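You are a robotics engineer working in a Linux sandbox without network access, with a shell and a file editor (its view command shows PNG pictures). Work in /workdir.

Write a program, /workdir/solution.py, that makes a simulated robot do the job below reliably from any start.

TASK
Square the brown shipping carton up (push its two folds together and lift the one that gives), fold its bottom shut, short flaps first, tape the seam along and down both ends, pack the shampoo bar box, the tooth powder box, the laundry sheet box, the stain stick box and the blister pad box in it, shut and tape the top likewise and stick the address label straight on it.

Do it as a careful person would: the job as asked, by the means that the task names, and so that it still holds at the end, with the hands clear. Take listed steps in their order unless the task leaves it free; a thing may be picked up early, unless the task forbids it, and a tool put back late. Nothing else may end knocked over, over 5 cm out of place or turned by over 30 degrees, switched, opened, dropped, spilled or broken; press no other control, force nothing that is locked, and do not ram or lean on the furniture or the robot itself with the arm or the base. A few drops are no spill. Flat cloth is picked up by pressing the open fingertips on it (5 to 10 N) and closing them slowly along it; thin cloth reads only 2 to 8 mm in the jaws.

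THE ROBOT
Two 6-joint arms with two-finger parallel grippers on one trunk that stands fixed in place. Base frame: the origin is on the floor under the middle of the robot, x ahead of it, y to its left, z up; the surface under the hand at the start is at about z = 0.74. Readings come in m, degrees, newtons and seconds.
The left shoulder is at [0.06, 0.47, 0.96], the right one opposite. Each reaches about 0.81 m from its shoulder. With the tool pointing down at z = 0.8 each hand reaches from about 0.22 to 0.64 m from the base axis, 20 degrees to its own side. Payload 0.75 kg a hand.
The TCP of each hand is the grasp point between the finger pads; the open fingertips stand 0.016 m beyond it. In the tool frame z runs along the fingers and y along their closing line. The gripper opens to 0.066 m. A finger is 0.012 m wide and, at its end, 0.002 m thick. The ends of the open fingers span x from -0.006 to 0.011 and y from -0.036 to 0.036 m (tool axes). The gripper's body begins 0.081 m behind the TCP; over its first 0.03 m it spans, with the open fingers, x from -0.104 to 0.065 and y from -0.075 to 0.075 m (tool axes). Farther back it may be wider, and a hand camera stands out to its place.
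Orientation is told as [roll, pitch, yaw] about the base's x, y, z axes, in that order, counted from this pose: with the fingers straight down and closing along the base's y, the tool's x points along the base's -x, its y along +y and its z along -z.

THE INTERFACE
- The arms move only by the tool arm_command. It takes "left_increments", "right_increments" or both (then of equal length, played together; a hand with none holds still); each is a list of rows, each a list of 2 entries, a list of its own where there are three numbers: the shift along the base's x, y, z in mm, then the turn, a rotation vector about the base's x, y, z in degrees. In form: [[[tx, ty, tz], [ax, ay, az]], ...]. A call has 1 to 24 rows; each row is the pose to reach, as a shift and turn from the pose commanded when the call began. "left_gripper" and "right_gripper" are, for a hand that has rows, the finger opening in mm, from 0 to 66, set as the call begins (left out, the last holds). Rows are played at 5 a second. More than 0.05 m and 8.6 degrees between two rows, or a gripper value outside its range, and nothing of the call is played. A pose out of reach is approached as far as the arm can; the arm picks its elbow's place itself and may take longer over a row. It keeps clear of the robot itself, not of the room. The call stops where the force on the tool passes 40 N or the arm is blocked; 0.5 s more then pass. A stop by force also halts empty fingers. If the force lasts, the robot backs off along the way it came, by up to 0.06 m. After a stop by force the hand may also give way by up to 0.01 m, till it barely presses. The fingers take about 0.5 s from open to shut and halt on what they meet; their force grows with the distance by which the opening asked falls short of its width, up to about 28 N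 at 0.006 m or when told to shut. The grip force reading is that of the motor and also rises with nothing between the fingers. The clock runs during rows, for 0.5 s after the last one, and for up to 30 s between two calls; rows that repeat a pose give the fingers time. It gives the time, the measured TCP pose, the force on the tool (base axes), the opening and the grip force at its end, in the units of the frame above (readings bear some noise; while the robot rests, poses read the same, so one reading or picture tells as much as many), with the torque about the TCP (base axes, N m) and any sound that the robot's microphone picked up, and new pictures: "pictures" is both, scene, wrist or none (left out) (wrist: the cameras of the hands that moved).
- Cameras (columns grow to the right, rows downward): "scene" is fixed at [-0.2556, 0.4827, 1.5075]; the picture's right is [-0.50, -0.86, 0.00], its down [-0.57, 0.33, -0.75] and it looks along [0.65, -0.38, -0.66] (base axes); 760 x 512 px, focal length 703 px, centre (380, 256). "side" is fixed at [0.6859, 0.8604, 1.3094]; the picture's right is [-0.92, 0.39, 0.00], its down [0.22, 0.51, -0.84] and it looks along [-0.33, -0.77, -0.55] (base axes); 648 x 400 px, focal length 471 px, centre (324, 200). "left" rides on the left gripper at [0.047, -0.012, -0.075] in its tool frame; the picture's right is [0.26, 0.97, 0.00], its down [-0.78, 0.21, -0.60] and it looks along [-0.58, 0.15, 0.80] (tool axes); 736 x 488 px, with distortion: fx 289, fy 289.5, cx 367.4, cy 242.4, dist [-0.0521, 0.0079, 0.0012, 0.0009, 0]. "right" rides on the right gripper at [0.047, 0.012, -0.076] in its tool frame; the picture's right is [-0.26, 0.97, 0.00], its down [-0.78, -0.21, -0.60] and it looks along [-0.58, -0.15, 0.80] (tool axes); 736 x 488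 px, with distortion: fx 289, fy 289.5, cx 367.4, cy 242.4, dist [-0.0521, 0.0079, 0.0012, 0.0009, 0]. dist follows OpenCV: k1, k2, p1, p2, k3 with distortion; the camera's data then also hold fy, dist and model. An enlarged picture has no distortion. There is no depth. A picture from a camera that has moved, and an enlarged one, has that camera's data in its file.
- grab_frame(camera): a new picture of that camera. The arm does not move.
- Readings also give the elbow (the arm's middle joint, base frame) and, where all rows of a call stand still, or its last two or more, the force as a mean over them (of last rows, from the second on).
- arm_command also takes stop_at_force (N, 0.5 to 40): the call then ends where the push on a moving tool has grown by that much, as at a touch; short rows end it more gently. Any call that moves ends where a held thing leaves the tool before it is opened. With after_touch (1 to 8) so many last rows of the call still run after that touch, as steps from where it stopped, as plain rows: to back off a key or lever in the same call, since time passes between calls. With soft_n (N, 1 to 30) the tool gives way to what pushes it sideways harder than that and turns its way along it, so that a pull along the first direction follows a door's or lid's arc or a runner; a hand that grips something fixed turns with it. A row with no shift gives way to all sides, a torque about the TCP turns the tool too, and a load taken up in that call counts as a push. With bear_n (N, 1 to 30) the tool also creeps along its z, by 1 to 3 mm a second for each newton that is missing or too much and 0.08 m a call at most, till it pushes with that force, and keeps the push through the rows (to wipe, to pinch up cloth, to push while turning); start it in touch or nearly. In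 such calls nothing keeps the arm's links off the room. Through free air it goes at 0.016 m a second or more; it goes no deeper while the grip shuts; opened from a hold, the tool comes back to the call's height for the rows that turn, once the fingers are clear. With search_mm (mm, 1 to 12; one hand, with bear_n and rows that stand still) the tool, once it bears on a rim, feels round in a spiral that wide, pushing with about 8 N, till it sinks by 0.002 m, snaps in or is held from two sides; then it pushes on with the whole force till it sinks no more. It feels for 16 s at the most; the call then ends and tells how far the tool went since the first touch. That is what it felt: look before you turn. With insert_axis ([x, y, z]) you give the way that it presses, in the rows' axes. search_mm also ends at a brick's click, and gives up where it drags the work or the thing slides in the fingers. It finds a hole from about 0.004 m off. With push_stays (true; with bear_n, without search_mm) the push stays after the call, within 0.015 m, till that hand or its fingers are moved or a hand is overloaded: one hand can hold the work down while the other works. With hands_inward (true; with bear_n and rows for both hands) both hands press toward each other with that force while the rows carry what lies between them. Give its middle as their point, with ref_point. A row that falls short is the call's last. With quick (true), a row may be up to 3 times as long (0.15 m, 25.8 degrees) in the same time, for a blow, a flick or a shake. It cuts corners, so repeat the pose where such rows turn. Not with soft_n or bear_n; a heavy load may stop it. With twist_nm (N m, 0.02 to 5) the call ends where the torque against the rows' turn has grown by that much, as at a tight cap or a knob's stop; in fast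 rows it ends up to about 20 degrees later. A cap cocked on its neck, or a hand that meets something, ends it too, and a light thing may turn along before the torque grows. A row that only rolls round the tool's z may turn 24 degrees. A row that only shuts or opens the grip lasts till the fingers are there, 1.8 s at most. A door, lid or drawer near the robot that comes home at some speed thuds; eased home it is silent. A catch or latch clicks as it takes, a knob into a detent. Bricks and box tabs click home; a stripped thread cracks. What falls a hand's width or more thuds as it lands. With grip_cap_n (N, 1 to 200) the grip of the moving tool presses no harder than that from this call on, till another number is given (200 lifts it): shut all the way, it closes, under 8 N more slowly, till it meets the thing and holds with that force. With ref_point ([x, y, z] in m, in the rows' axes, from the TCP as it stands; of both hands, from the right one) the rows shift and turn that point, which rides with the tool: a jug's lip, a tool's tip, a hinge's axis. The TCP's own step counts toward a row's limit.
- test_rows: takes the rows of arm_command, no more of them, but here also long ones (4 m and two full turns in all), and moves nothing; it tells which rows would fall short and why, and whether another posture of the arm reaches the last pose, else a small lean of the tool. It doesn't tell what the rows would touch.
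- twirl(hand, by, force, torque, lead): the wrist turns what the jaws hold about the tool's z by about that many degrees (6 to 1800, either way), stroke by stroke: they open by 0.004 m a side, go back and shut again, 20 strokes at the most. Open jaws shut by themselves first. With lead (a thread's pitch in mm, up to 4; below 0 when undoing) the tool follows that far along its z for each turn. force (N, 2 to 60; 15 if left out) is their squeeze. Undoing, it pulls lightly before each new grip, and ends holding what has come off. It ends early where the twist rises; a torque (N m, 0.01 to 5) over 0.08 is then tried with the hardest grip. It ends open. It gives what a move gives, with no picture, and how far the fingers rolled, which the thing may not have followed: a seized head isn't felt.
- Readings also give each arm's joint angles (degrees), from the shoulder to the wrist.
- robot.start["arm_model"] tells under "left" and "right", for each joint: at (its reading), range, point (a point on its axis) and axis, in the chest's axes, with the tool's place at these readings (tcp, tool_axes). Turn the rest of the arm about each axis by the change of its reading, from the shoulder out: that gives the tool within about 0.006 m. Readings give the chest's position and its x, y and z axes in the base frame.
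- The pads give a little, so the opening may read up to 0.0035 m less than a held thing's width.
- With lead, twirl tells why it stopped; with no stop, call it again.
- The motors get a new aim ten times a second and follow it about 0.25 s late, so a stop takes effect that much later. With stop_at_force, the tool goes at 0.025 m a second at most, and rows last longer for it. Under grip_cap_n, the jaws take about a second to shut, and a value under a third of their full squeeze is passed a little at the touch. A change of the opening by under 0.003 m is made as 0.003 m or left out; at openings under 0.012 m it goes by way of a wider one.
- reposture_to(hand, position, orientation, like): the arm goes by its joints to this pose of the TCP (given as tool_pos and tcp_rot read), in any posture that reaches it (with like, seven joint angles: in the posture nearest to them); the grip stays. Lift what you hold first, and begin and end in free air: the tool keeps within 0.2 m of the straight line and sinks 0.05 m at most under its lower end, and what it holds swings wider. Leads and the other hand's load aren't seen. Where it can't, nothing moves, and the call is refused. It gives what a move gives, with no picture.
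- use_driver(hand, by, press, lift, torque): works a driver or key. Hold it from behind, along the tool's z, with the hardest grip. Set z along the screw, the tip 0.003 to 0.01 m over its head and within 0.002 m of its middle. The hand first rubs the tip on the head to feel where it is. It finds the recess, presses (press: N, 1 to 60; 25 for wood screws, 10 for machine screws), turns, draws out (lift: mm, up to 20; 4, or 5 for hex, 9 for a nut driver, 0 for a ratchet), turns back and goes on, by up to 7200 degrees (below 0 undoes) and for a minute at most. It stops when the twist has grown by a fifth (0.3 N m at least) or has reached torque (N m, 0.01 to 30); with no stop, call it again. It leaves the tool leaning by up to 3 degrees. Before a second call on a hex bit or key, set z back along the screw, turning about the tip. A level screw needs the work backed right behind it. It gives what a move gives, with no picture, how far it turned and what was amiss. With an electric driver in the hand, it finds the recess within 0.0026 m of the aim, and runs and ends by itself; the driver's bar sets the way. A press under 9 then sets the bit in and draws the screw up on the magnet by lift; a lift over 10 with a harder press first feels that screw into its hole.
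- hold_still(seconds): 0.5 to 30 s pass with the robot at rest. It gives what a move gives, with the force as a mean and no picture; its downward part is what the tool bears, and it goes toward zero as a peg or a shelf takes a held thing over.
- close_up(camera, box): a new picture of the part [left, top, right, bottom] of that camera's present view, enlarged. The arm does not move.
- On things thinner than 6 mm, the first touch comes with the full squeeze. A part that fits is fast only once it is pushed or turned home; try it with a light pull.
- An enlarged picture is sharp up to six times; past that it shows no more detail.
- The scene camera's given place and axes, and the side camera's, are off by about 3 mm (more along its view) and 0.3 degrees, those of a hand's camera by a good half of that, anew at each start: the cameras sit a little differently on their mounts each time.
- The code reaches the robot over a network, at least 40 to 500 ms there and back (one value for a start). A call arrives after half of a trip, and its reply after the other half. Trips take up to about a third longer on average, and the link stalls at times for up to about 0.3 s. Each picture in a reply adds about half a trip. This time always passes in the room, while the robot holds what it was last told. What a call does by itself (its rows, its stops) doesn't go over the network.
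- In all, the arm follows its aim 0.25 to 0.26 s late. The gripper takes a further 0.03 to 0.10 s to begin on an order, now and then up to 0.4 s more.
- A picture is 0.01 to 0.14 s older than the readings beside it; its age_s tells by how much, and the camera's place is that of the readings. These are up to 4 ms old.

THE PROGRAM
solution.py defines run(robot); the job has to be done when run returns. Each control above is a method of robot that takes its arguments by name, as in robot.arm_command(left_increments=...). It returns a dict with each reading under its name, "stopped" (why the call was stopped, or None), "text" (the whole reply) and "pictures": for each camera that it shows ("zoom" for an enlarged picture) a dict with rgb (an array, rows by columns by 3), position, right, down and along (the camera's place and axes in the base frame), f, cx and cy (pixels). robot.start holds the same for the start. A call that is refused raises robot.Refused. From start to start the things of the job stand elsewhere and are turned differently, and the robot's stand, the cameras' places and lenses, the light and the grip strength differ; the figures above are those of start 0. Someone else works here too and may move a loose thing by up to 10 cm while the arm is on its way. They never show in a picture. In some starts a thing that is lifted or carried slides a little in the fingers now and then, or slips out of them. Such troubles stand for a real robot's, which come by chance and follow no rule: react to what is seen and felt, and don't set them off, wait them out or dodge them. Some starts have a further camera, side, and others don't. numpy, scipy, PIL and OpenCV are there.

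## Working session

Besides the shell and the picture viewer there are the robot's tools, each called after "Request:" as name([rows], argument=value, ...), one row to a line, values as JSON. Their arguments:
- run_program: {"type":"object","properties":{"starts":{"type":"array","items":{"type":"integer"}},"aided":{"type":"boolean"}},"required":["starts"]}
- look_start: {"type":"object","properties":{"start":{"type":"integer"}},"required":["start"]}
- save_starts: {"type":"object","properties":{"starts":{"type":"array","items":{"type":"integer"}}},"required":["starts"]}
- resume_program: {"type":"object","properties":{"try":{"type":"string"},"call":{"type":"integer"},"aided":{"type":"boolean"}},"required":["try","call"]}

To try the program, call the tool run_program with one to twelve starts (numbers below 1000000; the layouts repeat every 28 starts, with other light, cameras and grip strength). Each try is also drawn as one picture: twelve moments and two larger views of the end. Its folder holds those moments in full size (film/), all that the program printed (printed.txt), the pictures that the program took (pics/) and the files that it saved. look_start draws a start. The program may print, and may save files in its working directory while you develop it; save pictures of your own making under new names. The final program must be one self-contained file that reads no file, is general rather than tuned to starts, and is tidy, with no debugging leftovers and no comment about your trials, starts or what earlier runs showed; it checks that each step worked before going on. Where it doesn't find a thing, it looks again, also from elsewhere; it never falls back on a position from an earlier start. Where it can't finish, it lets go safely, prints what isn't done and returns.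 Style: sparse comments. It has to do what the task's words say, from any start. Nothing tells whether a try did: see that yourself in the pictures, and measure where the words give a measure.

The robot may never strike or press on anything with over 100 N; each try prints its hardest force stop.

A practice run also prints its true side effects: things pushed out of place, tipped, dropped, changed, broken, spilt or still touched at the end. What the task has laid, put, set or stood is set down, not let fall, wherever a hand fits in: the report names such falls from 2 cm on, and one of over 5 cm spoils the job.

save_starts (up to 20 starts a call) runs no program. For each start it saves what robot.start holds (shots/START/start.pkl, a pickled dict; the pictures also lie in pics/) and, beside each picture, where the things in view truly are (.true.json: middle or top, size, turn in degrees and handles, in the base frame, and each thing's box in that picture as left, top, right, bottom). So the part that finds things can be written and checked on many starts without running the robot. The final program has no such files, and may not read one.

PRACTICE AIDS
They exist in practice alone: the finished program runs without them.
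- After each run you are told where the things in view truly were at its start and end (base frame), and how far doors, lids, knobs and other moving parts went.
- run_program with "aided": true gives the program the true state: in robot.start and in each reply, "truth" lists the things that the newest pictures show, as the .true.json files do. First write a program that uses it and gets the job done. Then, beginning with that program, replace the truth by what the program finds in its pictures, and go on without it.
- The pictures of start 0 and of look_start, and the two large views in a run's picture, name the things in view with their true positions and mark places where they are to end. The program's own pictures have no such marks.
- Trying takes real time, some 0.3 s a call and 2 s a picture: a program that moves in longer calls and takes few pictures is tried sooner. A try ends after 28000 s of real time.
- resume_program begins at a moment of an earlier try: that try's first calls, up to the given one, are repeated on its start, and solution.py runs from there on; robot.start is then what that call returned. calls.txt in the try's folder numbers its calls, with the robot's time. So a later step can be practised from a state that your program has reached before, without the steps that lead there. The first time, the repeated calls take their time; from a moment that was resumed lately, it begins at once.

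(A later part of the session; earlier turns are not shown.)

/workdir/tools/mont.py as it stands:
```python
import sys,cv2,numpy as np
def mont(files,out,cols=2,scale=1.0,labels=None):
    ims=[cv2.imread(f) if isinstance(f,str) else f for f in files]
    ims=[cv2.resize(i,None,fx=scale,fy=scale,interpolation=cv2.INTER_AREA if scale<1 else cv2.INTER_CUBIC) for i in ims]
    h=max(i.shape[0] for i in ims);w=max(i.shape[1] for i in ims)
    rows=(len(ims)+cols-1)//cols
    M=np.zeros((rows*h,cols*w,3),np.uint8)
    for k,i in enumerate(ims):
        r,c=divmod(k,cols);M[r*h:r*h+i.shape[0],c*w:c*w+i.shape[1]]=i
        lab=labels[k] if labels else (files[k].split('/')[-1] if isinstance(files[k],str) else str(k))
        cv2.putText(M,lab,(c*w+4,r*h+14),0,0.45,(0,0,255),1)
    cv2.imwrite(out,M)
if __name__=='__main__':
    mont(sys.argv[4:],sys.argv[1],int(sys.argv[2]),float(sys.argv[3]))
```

View /workdir/view/m0.png

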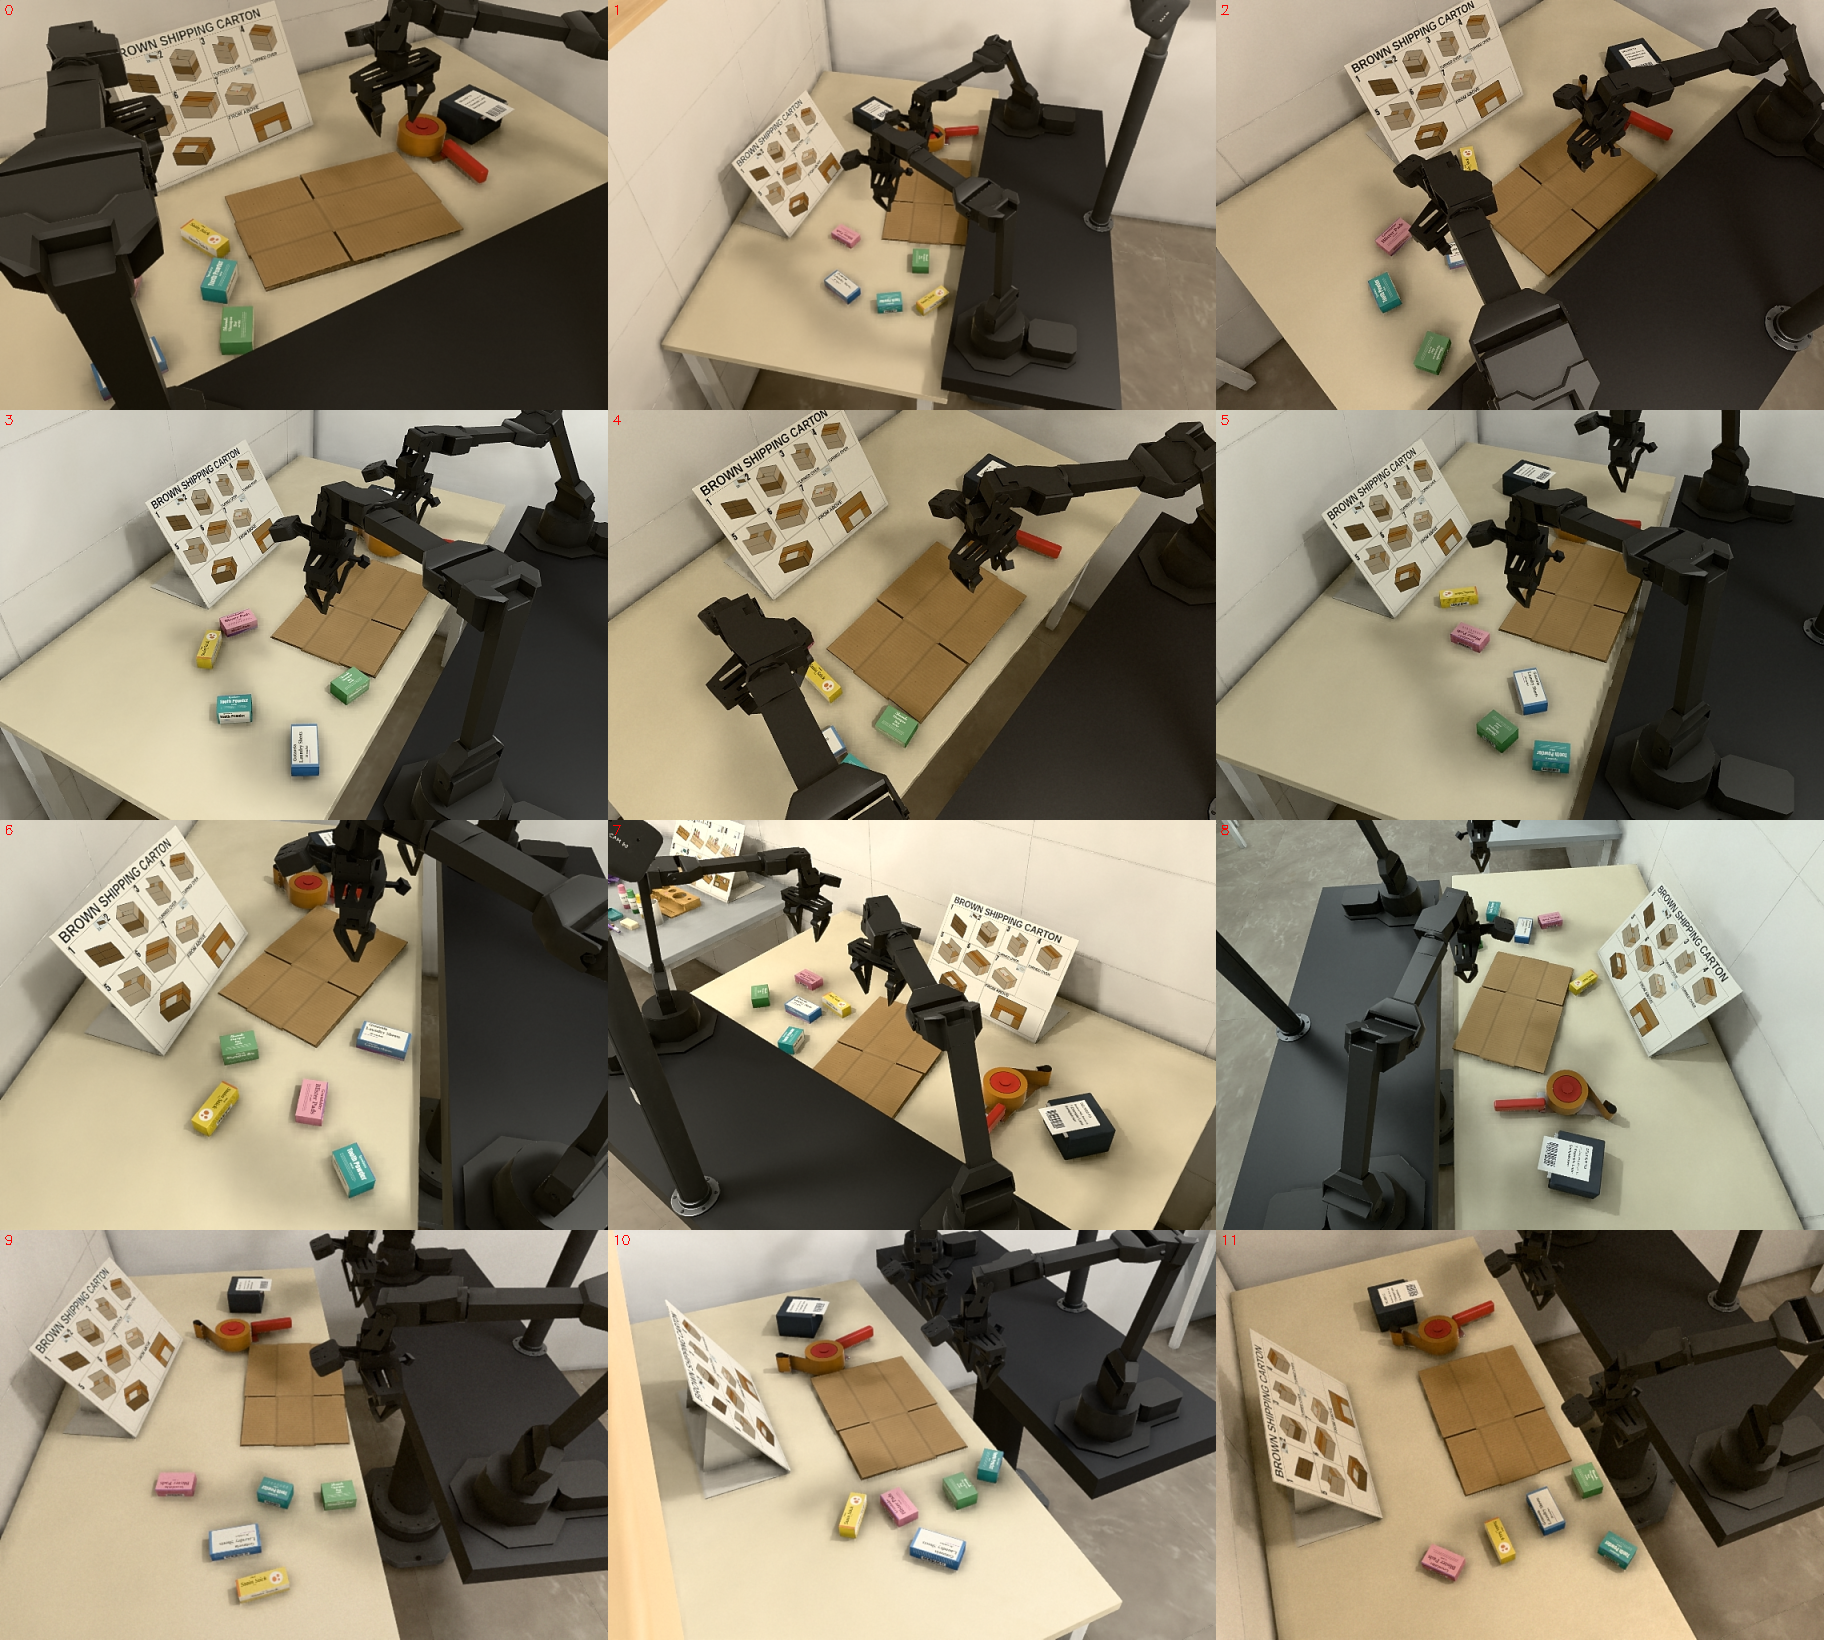

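View /workdir/view/m1.png

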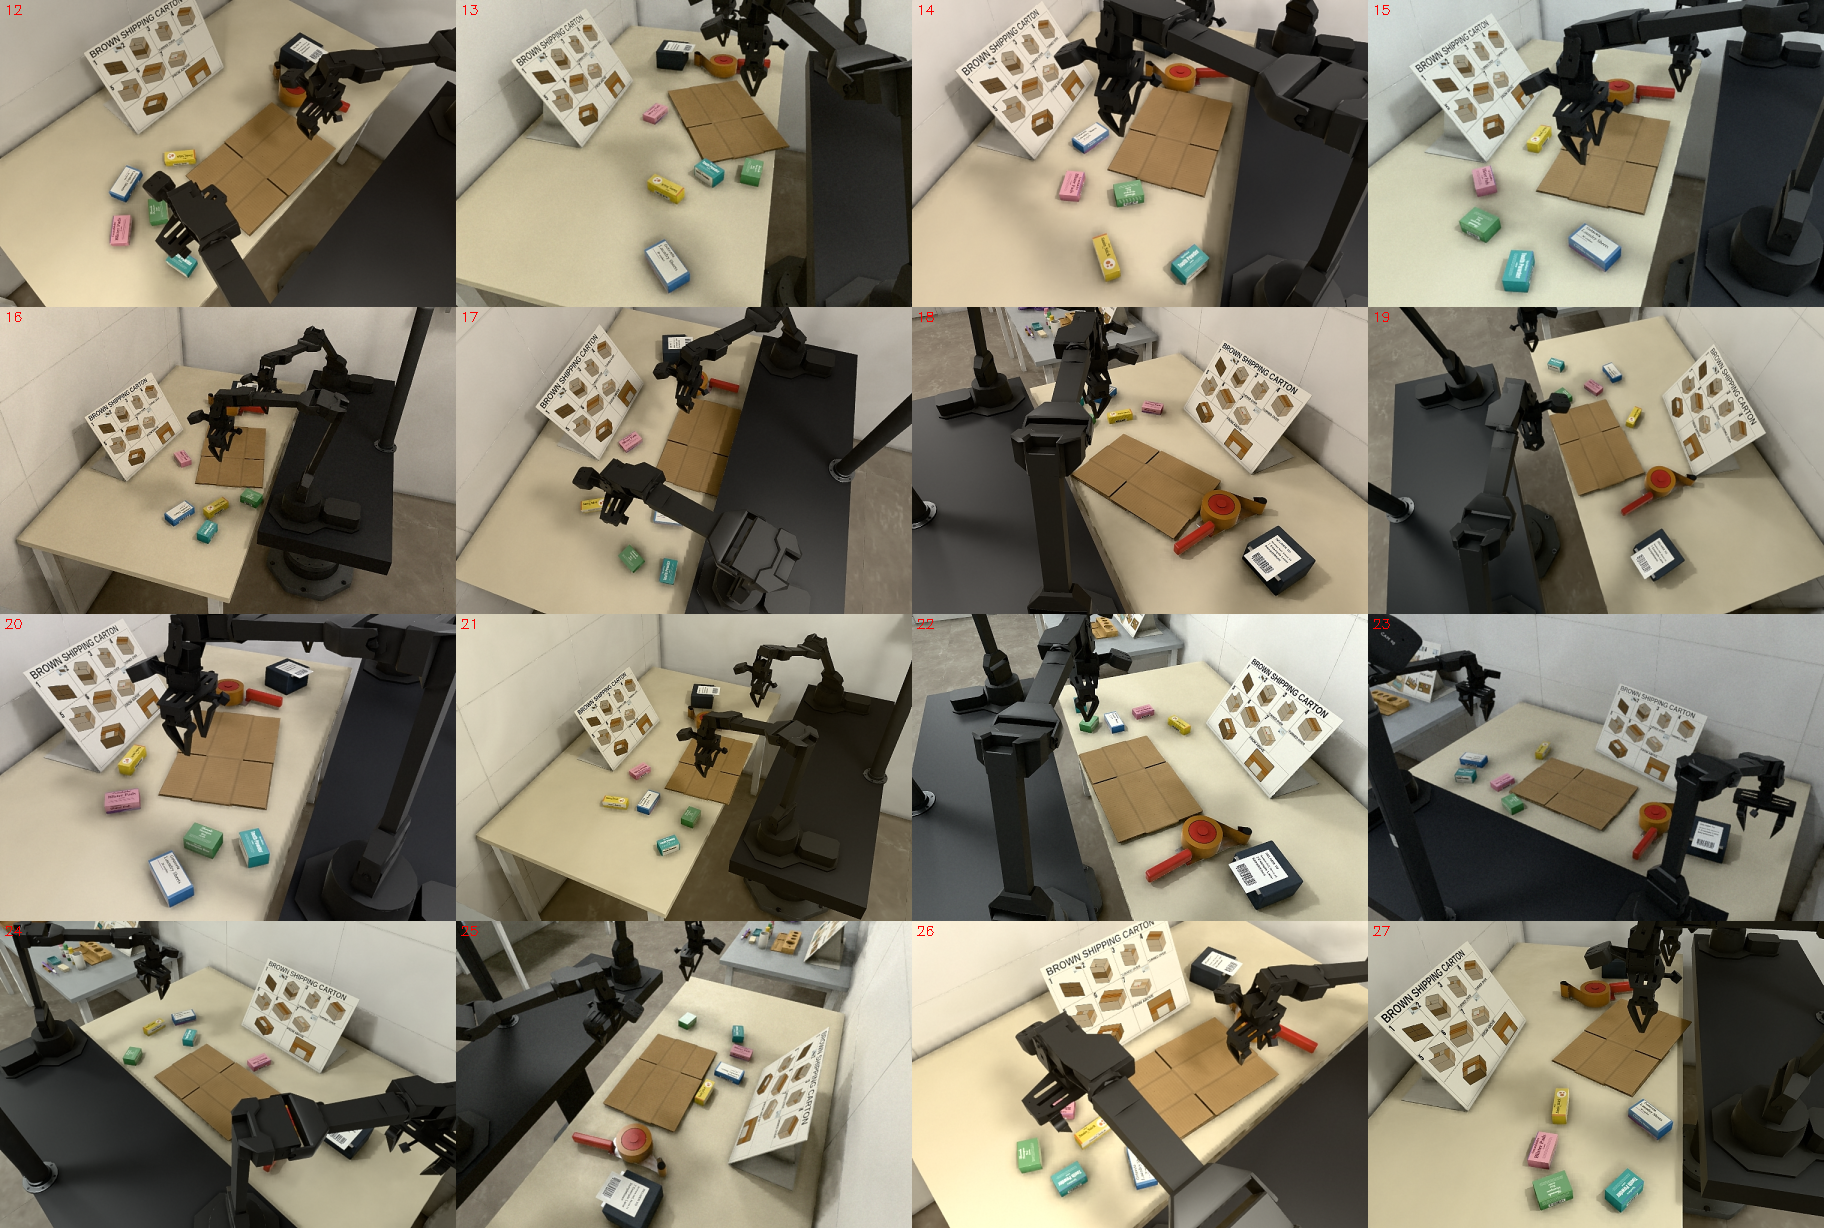

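```bash
cd /workdir; cat > tools/layouts2.py <<'E'
import json,pickle,glob,numpy as np
for s in range(28):
    th={}
    for f in glob.glob(f'shots/{s}/pics/*.true.json'):
        for t in json.load(open(f))['things']: th[t['name']]=t
    st=pickle.load(open(f'shots/{s}/start.pkl','rb'))
    def g(n):
        t=th.get(n)
        return '-' if t is None else '%.2f,%.2f,%d'%(*t.get('centre',t.get('top'))[:2],t['yaw'])
    print(s,'cart',g('brown shipping carton'),'in',g('brown shipping carton inside'),'lab',g('address label'),'gun',g('red tape gun'),'|',*[g(n+' box') for n in('shampoo bar','tooth powder','laundry sheet','stain stick','blister pad')], st['chest position'], st['arm_model']['left']['point'][1])
    for n in th:
        if not any(k in n for k in('carton','box','label','gun')): print('   other',th[n])
    if s==10: print(th['red tape gun'])
E
python3 tools/layouts2.py
```

```text
0 cart 0.45,0.08,-99 in 0.41,0.09,-99 lab 0.52,-0.45,-78 gun - | 0.27,0.30,-28 0.38,0.28,-41 0.29,0.47,-89 0.49,0.27,-157 0.45,0.44,-33 [0.0, 0.0001, 0.96] [0.06, 0.47, 0.0]
1 cart 0.32,-0.01,-84 in 0.28,-0.01,-84 lab 0.60,-0.46,-121 gun - | 0.30,0.20,100 0.36,0.37,18 0.51,0.34,149 0.24,0.33,-129 0.56,0.14,-24 [-0.0001, -0.0, 0.9599] [0.06, 0.47, 0.0]
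2 cart 0.35,0.09,-91 in 0.31,0.10,-91 lab 0.47,-0.44,-114 gun - | 0.27,0.51,117 0.45,0.50,-16 0.39,0.30,-120 0.58,0.13,-32 0.54,0.40,-84 [0.0002, -0.0001, 0.9599] [0.06, 0.47, 0.0]
3 cart 0.45,0.06,-90 in 0.41,0.06,-90 lab 0.56,-0.48,-90 gun - | 0.35,0.23,-109 0.53,0.41,-146 0.35,0.42,-60 0.68,0.29,-68 0.68,0.18,-123 [-0.0, -0.0001, 0.9599] [0.06, 0.47, 0.0]
4 cart 0.45,0.06,-90 in 0.41,0.06,-90 lab 0.56,-0.48,-90 gun - | 0.35,0.21,-172 0.34,0.33,2 0.43,0.35,-107 0.54,0.24,175 0.66,0.20,-173 [0.0, 0.0001, 0.96] [0.06, 0.47, 0.0]
5 cart 0.36,0.04,-93 in 0.32,0.04,-93 lab 0.63,-0.49,-102 gun - | 0.39,0.43,-22 0.27,0.45,14 0.36,0.31,123 0.64,0.08,31 0.55,0.20,-8 [0.0002, 0.0, 0.9597] [0.06, 0.47, 0.0]
6 cart 0.49,0.00,-115 in 0.45,0.02,-115 lab 0.47,-0.58,-62 gun - | 0.57,0.21,-156 0.32,0.42,122 0.28,0.14,169 0.57,0.35,71 0.41,0.30,90 [-0.0, -0.0, 0.96] [0.06, 0.47, 0.0]
7 cart - in 0.33,-0.01,10 lab 0.44,-0.46,-128 gun - | 0.35,0.50,-129 0.27,0.27,21 0.39,0.35,-87 0.47,0.29,-97 0.51,0.46,89 [-0.0, -0.0001, 0.96] [0.06, 0.47, 0.0]
8 cart 0.44,0.15,-113 in 0.40,0.17,-113 lab 0.47,-0.41,-109 gun - | 0.27,0.35,-158 0.36,0.50,77 0.47,0.39,-105 0.63,0.14,-147 0.57,0.44,-170 [0.0, 0.0, 0.96] [0.06, 0.47, 0.0]
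9 cart 0.45,0.09,-94 in 0.40,0.10,-94 lab 0.54,-0.46,-97 gun - | 0.37,0.38,-178 0.51,0.36,-23 0.60,0.47,5 0.55,0.56,-170 0.73,0.31,-6 [0.0001, 0.0, 0.96] [0.06, 0.47, 0.0]
10 cart 0.45,0.20,-91 in 0.41,0.21,-91 lab 0.50,-0.35,-122 gun 0.49,-0.16,17 | 0.41,0.45,90 0.31,0.41,48 0.52,0.57,-46 0.65,0.42,-125 0.55,0.44,-83 [0.0001, -0.0001, 0.96] [0.06, 0.47, 0.0]
{'name': 'red tape gun', 'centre': [0.491, -0.158, 0.769], 'size': [0.307, 0.125, 0.058], 'yaw': 17.0, 'tilt': 0, 'foot_top_z': [0.74, 0.798], 'handles': [[0.406, -0.201, 0.769]]}
11 cart 0.50,0.15,-90 in 0.46,0.15,-90 lab 0.61,-0.38,-90 gun 0.52,-0.24,10 | 0.36,0.34,88 0.38,0.53,-56 0.48,0.38,-88 0.60,0.41,93 0.73,0.41,-45 [-0.0, 0.0001, 0.9602] [0.06, 0.47, 0.0]
12 cart 0.46,0.10,-92 in 0.42,0.10,-92 lab 0.61,-0.43,-90 gun - | 0.57,0.35,-37 0.42,0.40,-170 0.71,0.35,110 0.66,0.18,49 0.61,0.45,-45 [0.0, -0.0, 0.96] [0.06, 0.47, 0.0]
13 cart 0.40,-0.13,-59 in 0.36,-0.16,-59 lab 0.68,-0.55,-89 gun 0.46,-0.54,12 | 0.32,0.05,86 0.43,0.08,149 0.46,0.38,138 0.53,0.17,-19 0.66,-0.16,-106 [0.0, 0.0001, 0.9601] [0.06, 0.47, 0.0]
14 cart 0.37,0.06,-94 in 0.33,0.06,-94 lab 0.50,-0.50,-112 gun - | 0.43,0.24,29 0.24,0.39,-124 0.60,0.07,-116 0.42,0.42,128 0.58,0.26,100 [0.0, -0.0, 0.9599] [0.06, 0.47, 0.0]
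15 cart 0.44,0.22,-89 in 0.39,0.22,-89 lab 0.68,-0.31,-81 gun - | 0.63,0.49,-11 0.49,0.57,104 0.38,0.47,158 0.65,0.15,90 0.70,0.35,129 [0.0, -0.0, 0.9601] [0.06, 0.47, 0.0]
16 cart 0.39,0.21,-78 in 0.34,0.20,-78 lab 0.47,-0.35,-79 gun - | 0.26,0.38,-14 0.36,0.59,81 0.48,0.54,62 0.37,0.47,58 0.60,0.23,137 [-0.0002, -0.0001, 0.96] [0.06, 0.47, 0.0]
17 cart 0.29,0.07,-90 in 0.25,0.07,-90 lab 0.53,-0.46,-69 gun - | 0.39,0.48,154 0.26,0.48,-83 0.32,0.31,-169 0.58,0.35,-153 0.56,0.07,-122 [-0.0002, -0.0001, 0.9601] [0.06, 0.47, 0.0]
18 cart 0.38,0.01,-64 in 0.34,-0.01,-64 lab 0.55,-0.49,-86 gun - | 0.35,0.30,-47 0.35,0.44,129 0.48,0.44,-145 0.48,0.27,171 0.62,0.26,-43 [-0.0001, 0.0001, 0.9602] [0.06, 0.47, 0.0]
19 cart 0.50,0.20,-87 in 0.45,0.19,-87 lab 0.54,-0.40,-77 gun - | 0.44,0.38,-67 0.46,0.59,-41 0.70,0.46,101 0.71,0.18,-135 0.59,0.40,-60 [-0.0002, 0.0002, 0.9601] [0.06, 0.47, 0.0]
20 cart 0.45,0.15,-79 in 0.40,0.15,-79 lab 0.39,-0.39,-116 gun - | 0.38,0.40,177 0.28,0.37,128 0.40,0.50,143 0.68,0.21,96 0.62,0.36,-146 [0.0003, 0.0001, 0.9602] [0.06, 0.47, 0.0]
21 cart 0.43,0.18,-86 in 0.39,0.18,-86 lab 0.64,-0.37,-74 gun - | 0.39,0.42,-93 0.41,0.58,-131 0.57,0.41,-89 0.69,0.47,-165 0.70,0.26,68 [0.0001, -0.0001, 0.96] [0.06, 0.47, 0.0]
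22 cart 0.40,0.04,-86 in 0.36,0.04,-86 lab 0.56,-0.48,-90 gun - | 0.34,0.30,49 0.33,0.45,85 0.43,0.28,-88 0.67,0.17,108 0.57,0.31,-175 [-0.0, 0.0001, 0.96] [0.06, 0.47, 0.0]
23 cart 0.49,0.14,-91 in 0.45,0.14,-91 lab 0.43,-0.47,-82 gun 0.44,-0.28,-3 | 0.30,0.20,-110 0.34,0.46,-67 0.44,0.52,105 0.64,0.31,14 0.39,0.32,166 [-0.0001, -0.0, 0.96] [0.06, 0.47, 0.0]
24 cart 0.40,0.06,-90 in 0.36,0.06,-90 lab 0.51,-0.48,-90 gun 0.42,-0.34,10 | 0.27,0.31,33 0.50,0.24,34 0.58,0.37,-21 0.44,0.41,2 0.60,-0.06,166 [0.0001, -0.0, 0.9598] [0.06, 0.47, 0.0]
25 cart 0.45,0.15,-90 in 0.41,0.15,-90 lab 0.56,-0.38,-90 gun - | 0.41,0.39,78 0.63,0.40,109 0.67,0.18,175 0.62,0.05,87 0.68,0.30,-1 [0.0001, 0.0, 0.9598] [0.06, 0.47, 0.0]
26 cart 0.42,0.14,-96 in 0.38,0.15,-96 lab 0.65,-0.30,-75 gun - | 0.50,0.54,-27 0.39,0.50,83 0.30,0.35,-26 0.45,0.38,-91 0.56,0.41,50 [-0.0001, 0.0001, 0.96] [0.06, 0.47, 0.0]
27 cart 0.42,0.16,-113 in 0.38,0.18,-113 lab 0.45,-0.39,-83 gun 0.49,-0.17,23 | 0.47,0.63,33 0.33,0.61,56 0.29,0.40,141 0.52,0.40,-81 0.52,0.54,-90 [0.0001, 0.0001, 0.9602] [0.06, 0.47, 0.0]
```

```bash
cd /workdir; cat > solution.py <<'E'
import numpy as np, json
def run(robot):
    print(json.dumps(robot.start.get('truth'),default=str)[:6000])
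    print([a for a in dir(robot) if not a.startswith('_')])
    r=robot.close_up(camera='scene',box=[430,90,650,290])
    print(r['text'])
    print({k:v for k,v in r['pictures']['zoom'].items() if k!='rgb'}, r['pictures']['zoom']['rgb'].shape)
    r=robot.close_up(camera='scene',box=[470,290,570,370])
    r=robot.close_up(camera='scene',box=[530,320,650,440])
    r=robot.close_up(camera='scene',box=[440,270,640,440])
    r=robot.close_up(camera='scene',box=[230,200,450,400])
    print(json.dumps(r.get('truth'),default=str)[:6000])
E
python3 -c "
import sys; sys.path.insert(0,'tools')
from mont import *
mont(['shots/7/pics/000_scene.png','shots/7/pics/000_side.png','shots/7/pics/000_left.png','shots/7/pics/000_right.png'],'view/m0.png',2,1)
"
```

```text
(no output)
```

Request:
run_program(starts=[7], aided=true)

```text
start 7: the program ran to its end; ended at 2 s after 5 calls; force stops 0; side effects: none; picture: runs/003_start7/film.png
truly, at the start (base frame, m): shampoo bar box middle [0.352, 0.503, 0.757], turned -129.0 degrees; brown shipping carton inside top [0.332, -0.007, 0.828], turned 10.0 degrees; tooth powder box middle [0.27, 0.274, 0.758], turned 21.0 degrees; laundry sheet box middle [0.388, 0.355, 0.755], turned -87.0 degrees; stain stick box middle [0.465, 0.292, 0.756], turned -97.0 degrees; blister pad box middle [0.508, 0.456, 0.753], turned 89.0 degrees; address label middle [0.439, -0.463, 0.815], turned -128.0 degrees; brown shipping carton left bottom flap middle [0.306, -0.058, 0.749], turned to 0.0 degrees (shut 90.0, open 0.0); brown shipping carton back top flap middle [0.475, 0.16, 0.752], turned to 0.0 degrees (shut 90.0, open 0.0); brown shipping carton left wall middle [0.29, 0.03, 0.749], turned to 2.0 degrees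 (shut 90.0, open 0.0); brown shipping carton front bottom flap middle [0.341, -0.056, 0.742], turned to 0.0 degrees (shut 90.0, open 0.0); brown shipping carton right top flap middle [0.51, 0.162, 0.745], turned to -0.0 degrees (shut 90.0, open 0.0); brown shipping carton front top flap middle [0.307, 0.129, 0.742], turned to 0.0 degrees (shut 90.0, open 0.0); brown shipping carton left top flap middle [0.274, 0.119, 0.749], turned to 0.0 degrees (shut 90.0, open 0.0); brown shipping carton back wall middle [0.491, 0.067, 0.752], turned to 178.0 degrees (shut 90.0, open 0.0); brown shipping carton back bottom flap middle [0.508, -0.025, 0.752], turned to 0.0 degrees (shut 90.0, open 0.0)
truly, at the end (base frame, m): shampoo bar box middle [0.352, 0.503, 0.757], turned -129.0 degrees; brown shipping carton inside top [0.332, -0.007, 0.828], turned 10.0 degrees; tooth powder box middle [0.27, 0.274, 0.758], turned 21.0 degrees; laundry sheet box middle [0.388, 0.355, 0.755], turned -87.0 degrees; stain stick box middle [0.465, 0.292, 0.756], turned -97.0 degrees; blister pad box middle [0.508, 0.456, 0.753], turned 89.0 degrees; address label middle [0.439, -0.463, 0.815], turned -128.0 degrees; brown shipping carton left bottom flap middle [0.306, -0.058, 0.749], turned to 0.0 degrees (shut 90.0, open 0.0); brown shipping carton back top flap middle [0.475, 0.16, 0.752], turned to 0.0 degrees (shut 90.0, open 0.0); brown shipping carton left wall middle [0.29, 0.03, 0.749], turned to 2.0 degrees (shut 90.0, open 0.0); brown shipping carton front bottom flap middle [0.341, -0.056, 0.742], turned to 0.0 degrees (shut 90.0, open 0.0); brown shipping carton right top flap middle [0.51, 0.162, 0.745], turned to -0.0 degrees (shut 90.0, open 0.0); brown shipping carton front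 top flap middle [0.307, 0.129, 0.742], turned to 0.0 degrees (shut 90.0, open 0.0); brown shipping carton left top flap middle [0.274, 0.119, 0.749], turned to 0.0 degrees (shut 90.0, open 0.0); brown shipping carton back wall middle [0.491, 0.067, 0.752], turned to 178.0 degrees (shut 90.0, open 0.0); brown shipping carton back bottom flap middle [0.508, -0.025, 0.752], turned to 0.0 degrees (shut 90.0, open 0.0)
truly, parts that move: brown shipping carton left bottom flap turns from 90 (shut) to 0 (open) degrees: 0 at the start, 0 to 0 on the way, 0 at the end; brown shipping carton back top flap turns from 90 (shut) to 0 (open) degrees: 0 at the start, 0 to 0 on the way, 0 at the end; brown shipping carton left wall turns from 90 (shut) to 0 (open) degrees: 2 at the start, 2 to 2 on the way, 2 at the end; brown shipping carton front bottom flap turns from 90 (shut) to 0 (open) degrees: 0 at the start, 0 to 0 on the way, 0 at the end; brown shipping carton right top flap turns from 90 (shut) to 0 (open) degrees: -0 at the start, -0 to -0 on the way, -0 at the end; brown shipping carton front top flap turns from 90 (shut) to 0 (open) degrees: 0 at the start, 0 to 0 on the way, 0 at the end; brown shipping carton left top flap turns from 90 (shut) to 0 (open) degrees: 0 at the start, 0 to 0 on the way, 0 at the end; brown shipping carton back wall turns from 90 (shut) to 0 (open) degrees: 178 at the start, 178 to 178 on the way, 178 at the end
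z": [0.74, 0.77]}, {"name": "stain stick box", "centre": [0.465, 0.292, 0.756], "size": [0.095, 0.034, 0.032], "yaw": -97.0, "tilt": 0, "foot_top_z": [0.74, 0.772]}, {"name": "blister pad box", "centre": [0.508, 0.456, 0.753], "size": [0.08, 0.048, 0.026], "yaw": 89.0, "tilt": 0, "foot_top_z": [0.74, 0.766]}, {"name": "address label", "centre": [0.439, -0.463, 0.815], "size": [0.076, 0.114, 0.0], "yaw": -128.0, "tilt": 0, "foot_top_z": [0.814, 0.816]}, {"name": "brown shipping carton left bottom flap", "centre": [0.306, -0.058, 0.749], "handles": [[0.339, -0.087, 0.75]], "moves": "turns", "axis": [0.98, 0.18, 0.03], "pivot": [0.298, -0.016, 0.749], "now": 0.0, "shut_open": [90.0, 0.0]}, {"name": "brown shipping carton back top flap", "centre": [0.475, 0.16, 0.752], "handles": [[0.468, 0.194, 0.752]], "moves": "turns", "axis": [-0.98, -0.18, 0.0], "pivot": [0.482, 0.117, 0.752], "now": 0.0, "shut_open": [90.0, 0.0]}, {"name": "brown shipping carton left wall", "centre": [0.29, 0.03, 0.749], "moves": "turns", "axis": [0.18, -0.98, 0.0], "pivot": [0.373, 0.046, 0.75], "now": 2.0, "shut_open": [90.0, 0.0]}, {"name": "brown shipping carton front bottom flap", "centre": [0.341, -0.056, 0.742], "handles": [[0.309, -0.097, 0.742]], "moves": "turns", "axis": [-0.98, -0.18, 0.0], "pivot": [0.333, -0.013, 0.742], "now": 0.0, "shut_open": [90.0, 0.0]}, {"name": "brown shipping carton right top flap", "centre": [0.51, 0.162, 0.745], "handles": [[0.504, 0.196, 0.745]], "moves": "turns", "axis": [0.98, 0.18, 0.03], "pivot": [0.518, 0.12, 0.745], "now": -0.0, "shut_open": [90.0, 0.0]}, {"name": "brown shipping carton front top flap", "centre": [0.307, 0.129, 0.742], "handles": [[0.301, 0.163, 0.742]], "moves": "turns", "axis": [0.98, 0.18, 0.0], "pivot": [0.315, 0.086, 0.742], "now": 0.0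, "shut_open": [90.0, 0.0]}, {"name": "brown shipping carton left top flap", "centre": [0.274, 0.119, 0.749], "handles": [[0.267, 0.153, 0.749]], "moves": "turns", "axis": [-0.98, -0.18, -0.03], "pivot": [0.281, 0.076, 0.749], "now": 0.0, "shut_open": [90.0, 0.0]}, {"name": "brown shipping carton back wall", "centre": [0.491, 0.067, 0.752], "moves": "turns", "axis": [0.18, -0.98, 0.0], "pivot": [0.61, 0.089, 0.75], "now": 178.0, "shut_open": [90.0, 0.0]}, {"name": "brown shipping carton back bottom flap", "centre": [0.508, -0.025, 0.752], "handles": [[0.553, -0.052, 0.752]], "moves": "turns", "axis": [0.98, 0.18, 0.0], "pivot": [0.501, 0.017, 0.752], "now": 0.0, "shut_open": [90.0, 0.0]}]
```

```bash
cd /workdir; ls -R runs/003_start7; cat runs/003_start7/calls.txt; cut -c1-400 runs/003_start7/printed.txt | sed -n 2,40p; python3 -c "
import sys,glob; sys.path.insert(0,'tools')
from mont import *
f=sorted(glob.glob('runs/003_start7/pics/*zoom*.png'));print(f)
mont(f[1:5],'view/m0.png',2,1)
"
```

```text
runs/003_start7:
calls.txt
film
film.png
pics
printed.txt
solution.py

runs/003_start7/film:
00_0s.png
01_0s.png
02_0s.png
03_0s.png
04_0s.png
05_0s.png
06_2s.png
07_2s.png
08_2s.png
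09_2s.png
10_2s.png
11_2s.png

runs/003_start7/pics:
000_left.json
000_left.png
000_right.json
000_right.png
000_scene.json
000_scene.png
000_side.json
000_side.png
001_zoom.json
001_zoom.png
002_zoom.json
002_zoom.png
003_zoom.json
003_zoom.png
004_zoom.json
004_zoom.png
005_zoom.json
005_zoom.png
1 0.1 s close_up
2 0.5 s close_up
3 0.8 s close_up
4 1.2 s close_up
5 1.5 s close_up
['Refused', 'start']
2.56 times; it has an f, cx and cy of its own
{'position': array([-0.4396, -0.7093,  1.7728]), 'right': array([ 0.6208, -0.784 ,  0.    ]), 'down': array([-0.4991, -0.3952, -0.7711]), 'along': array([ 0.6046,  0.4787, -0.6367]), 'f': 1800.6, 'cx': -29.6, 'cy': 425.0, 'age_s': 0.03} (512, 760, 3)
[{"name": "shampoo bar box", "centre": [0.352, 0.503, 0.757], "size": [0.07, 0.05, 0.034], "yaw": -129.0, "tilt": 0, "foot_top_z": [0.74, 0.774]}, {"name": "brown shipping carton inside", "top": [0.332, -0.007, 0.828], "size": [0.228, 0.158], "yaw": 10.0}, {"name": "tooth powder box", "centre": [0.27, 0.274, 0.758], "size": [0.07, 0.045, 0.036], "yaw": 21.0, "tilt": 0, "foot_top_z": [0.74, 0.776]}
['runs/003_start7/pics/001_zoom.png', 'runs/003_start7/pics/002_zoom.png', 'runs/003_start7/pics/003_zoom.png', 'runs/003_start7/pics/004_zoom.png', 'runs/003_start7/pics/005_zoom.png']
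```

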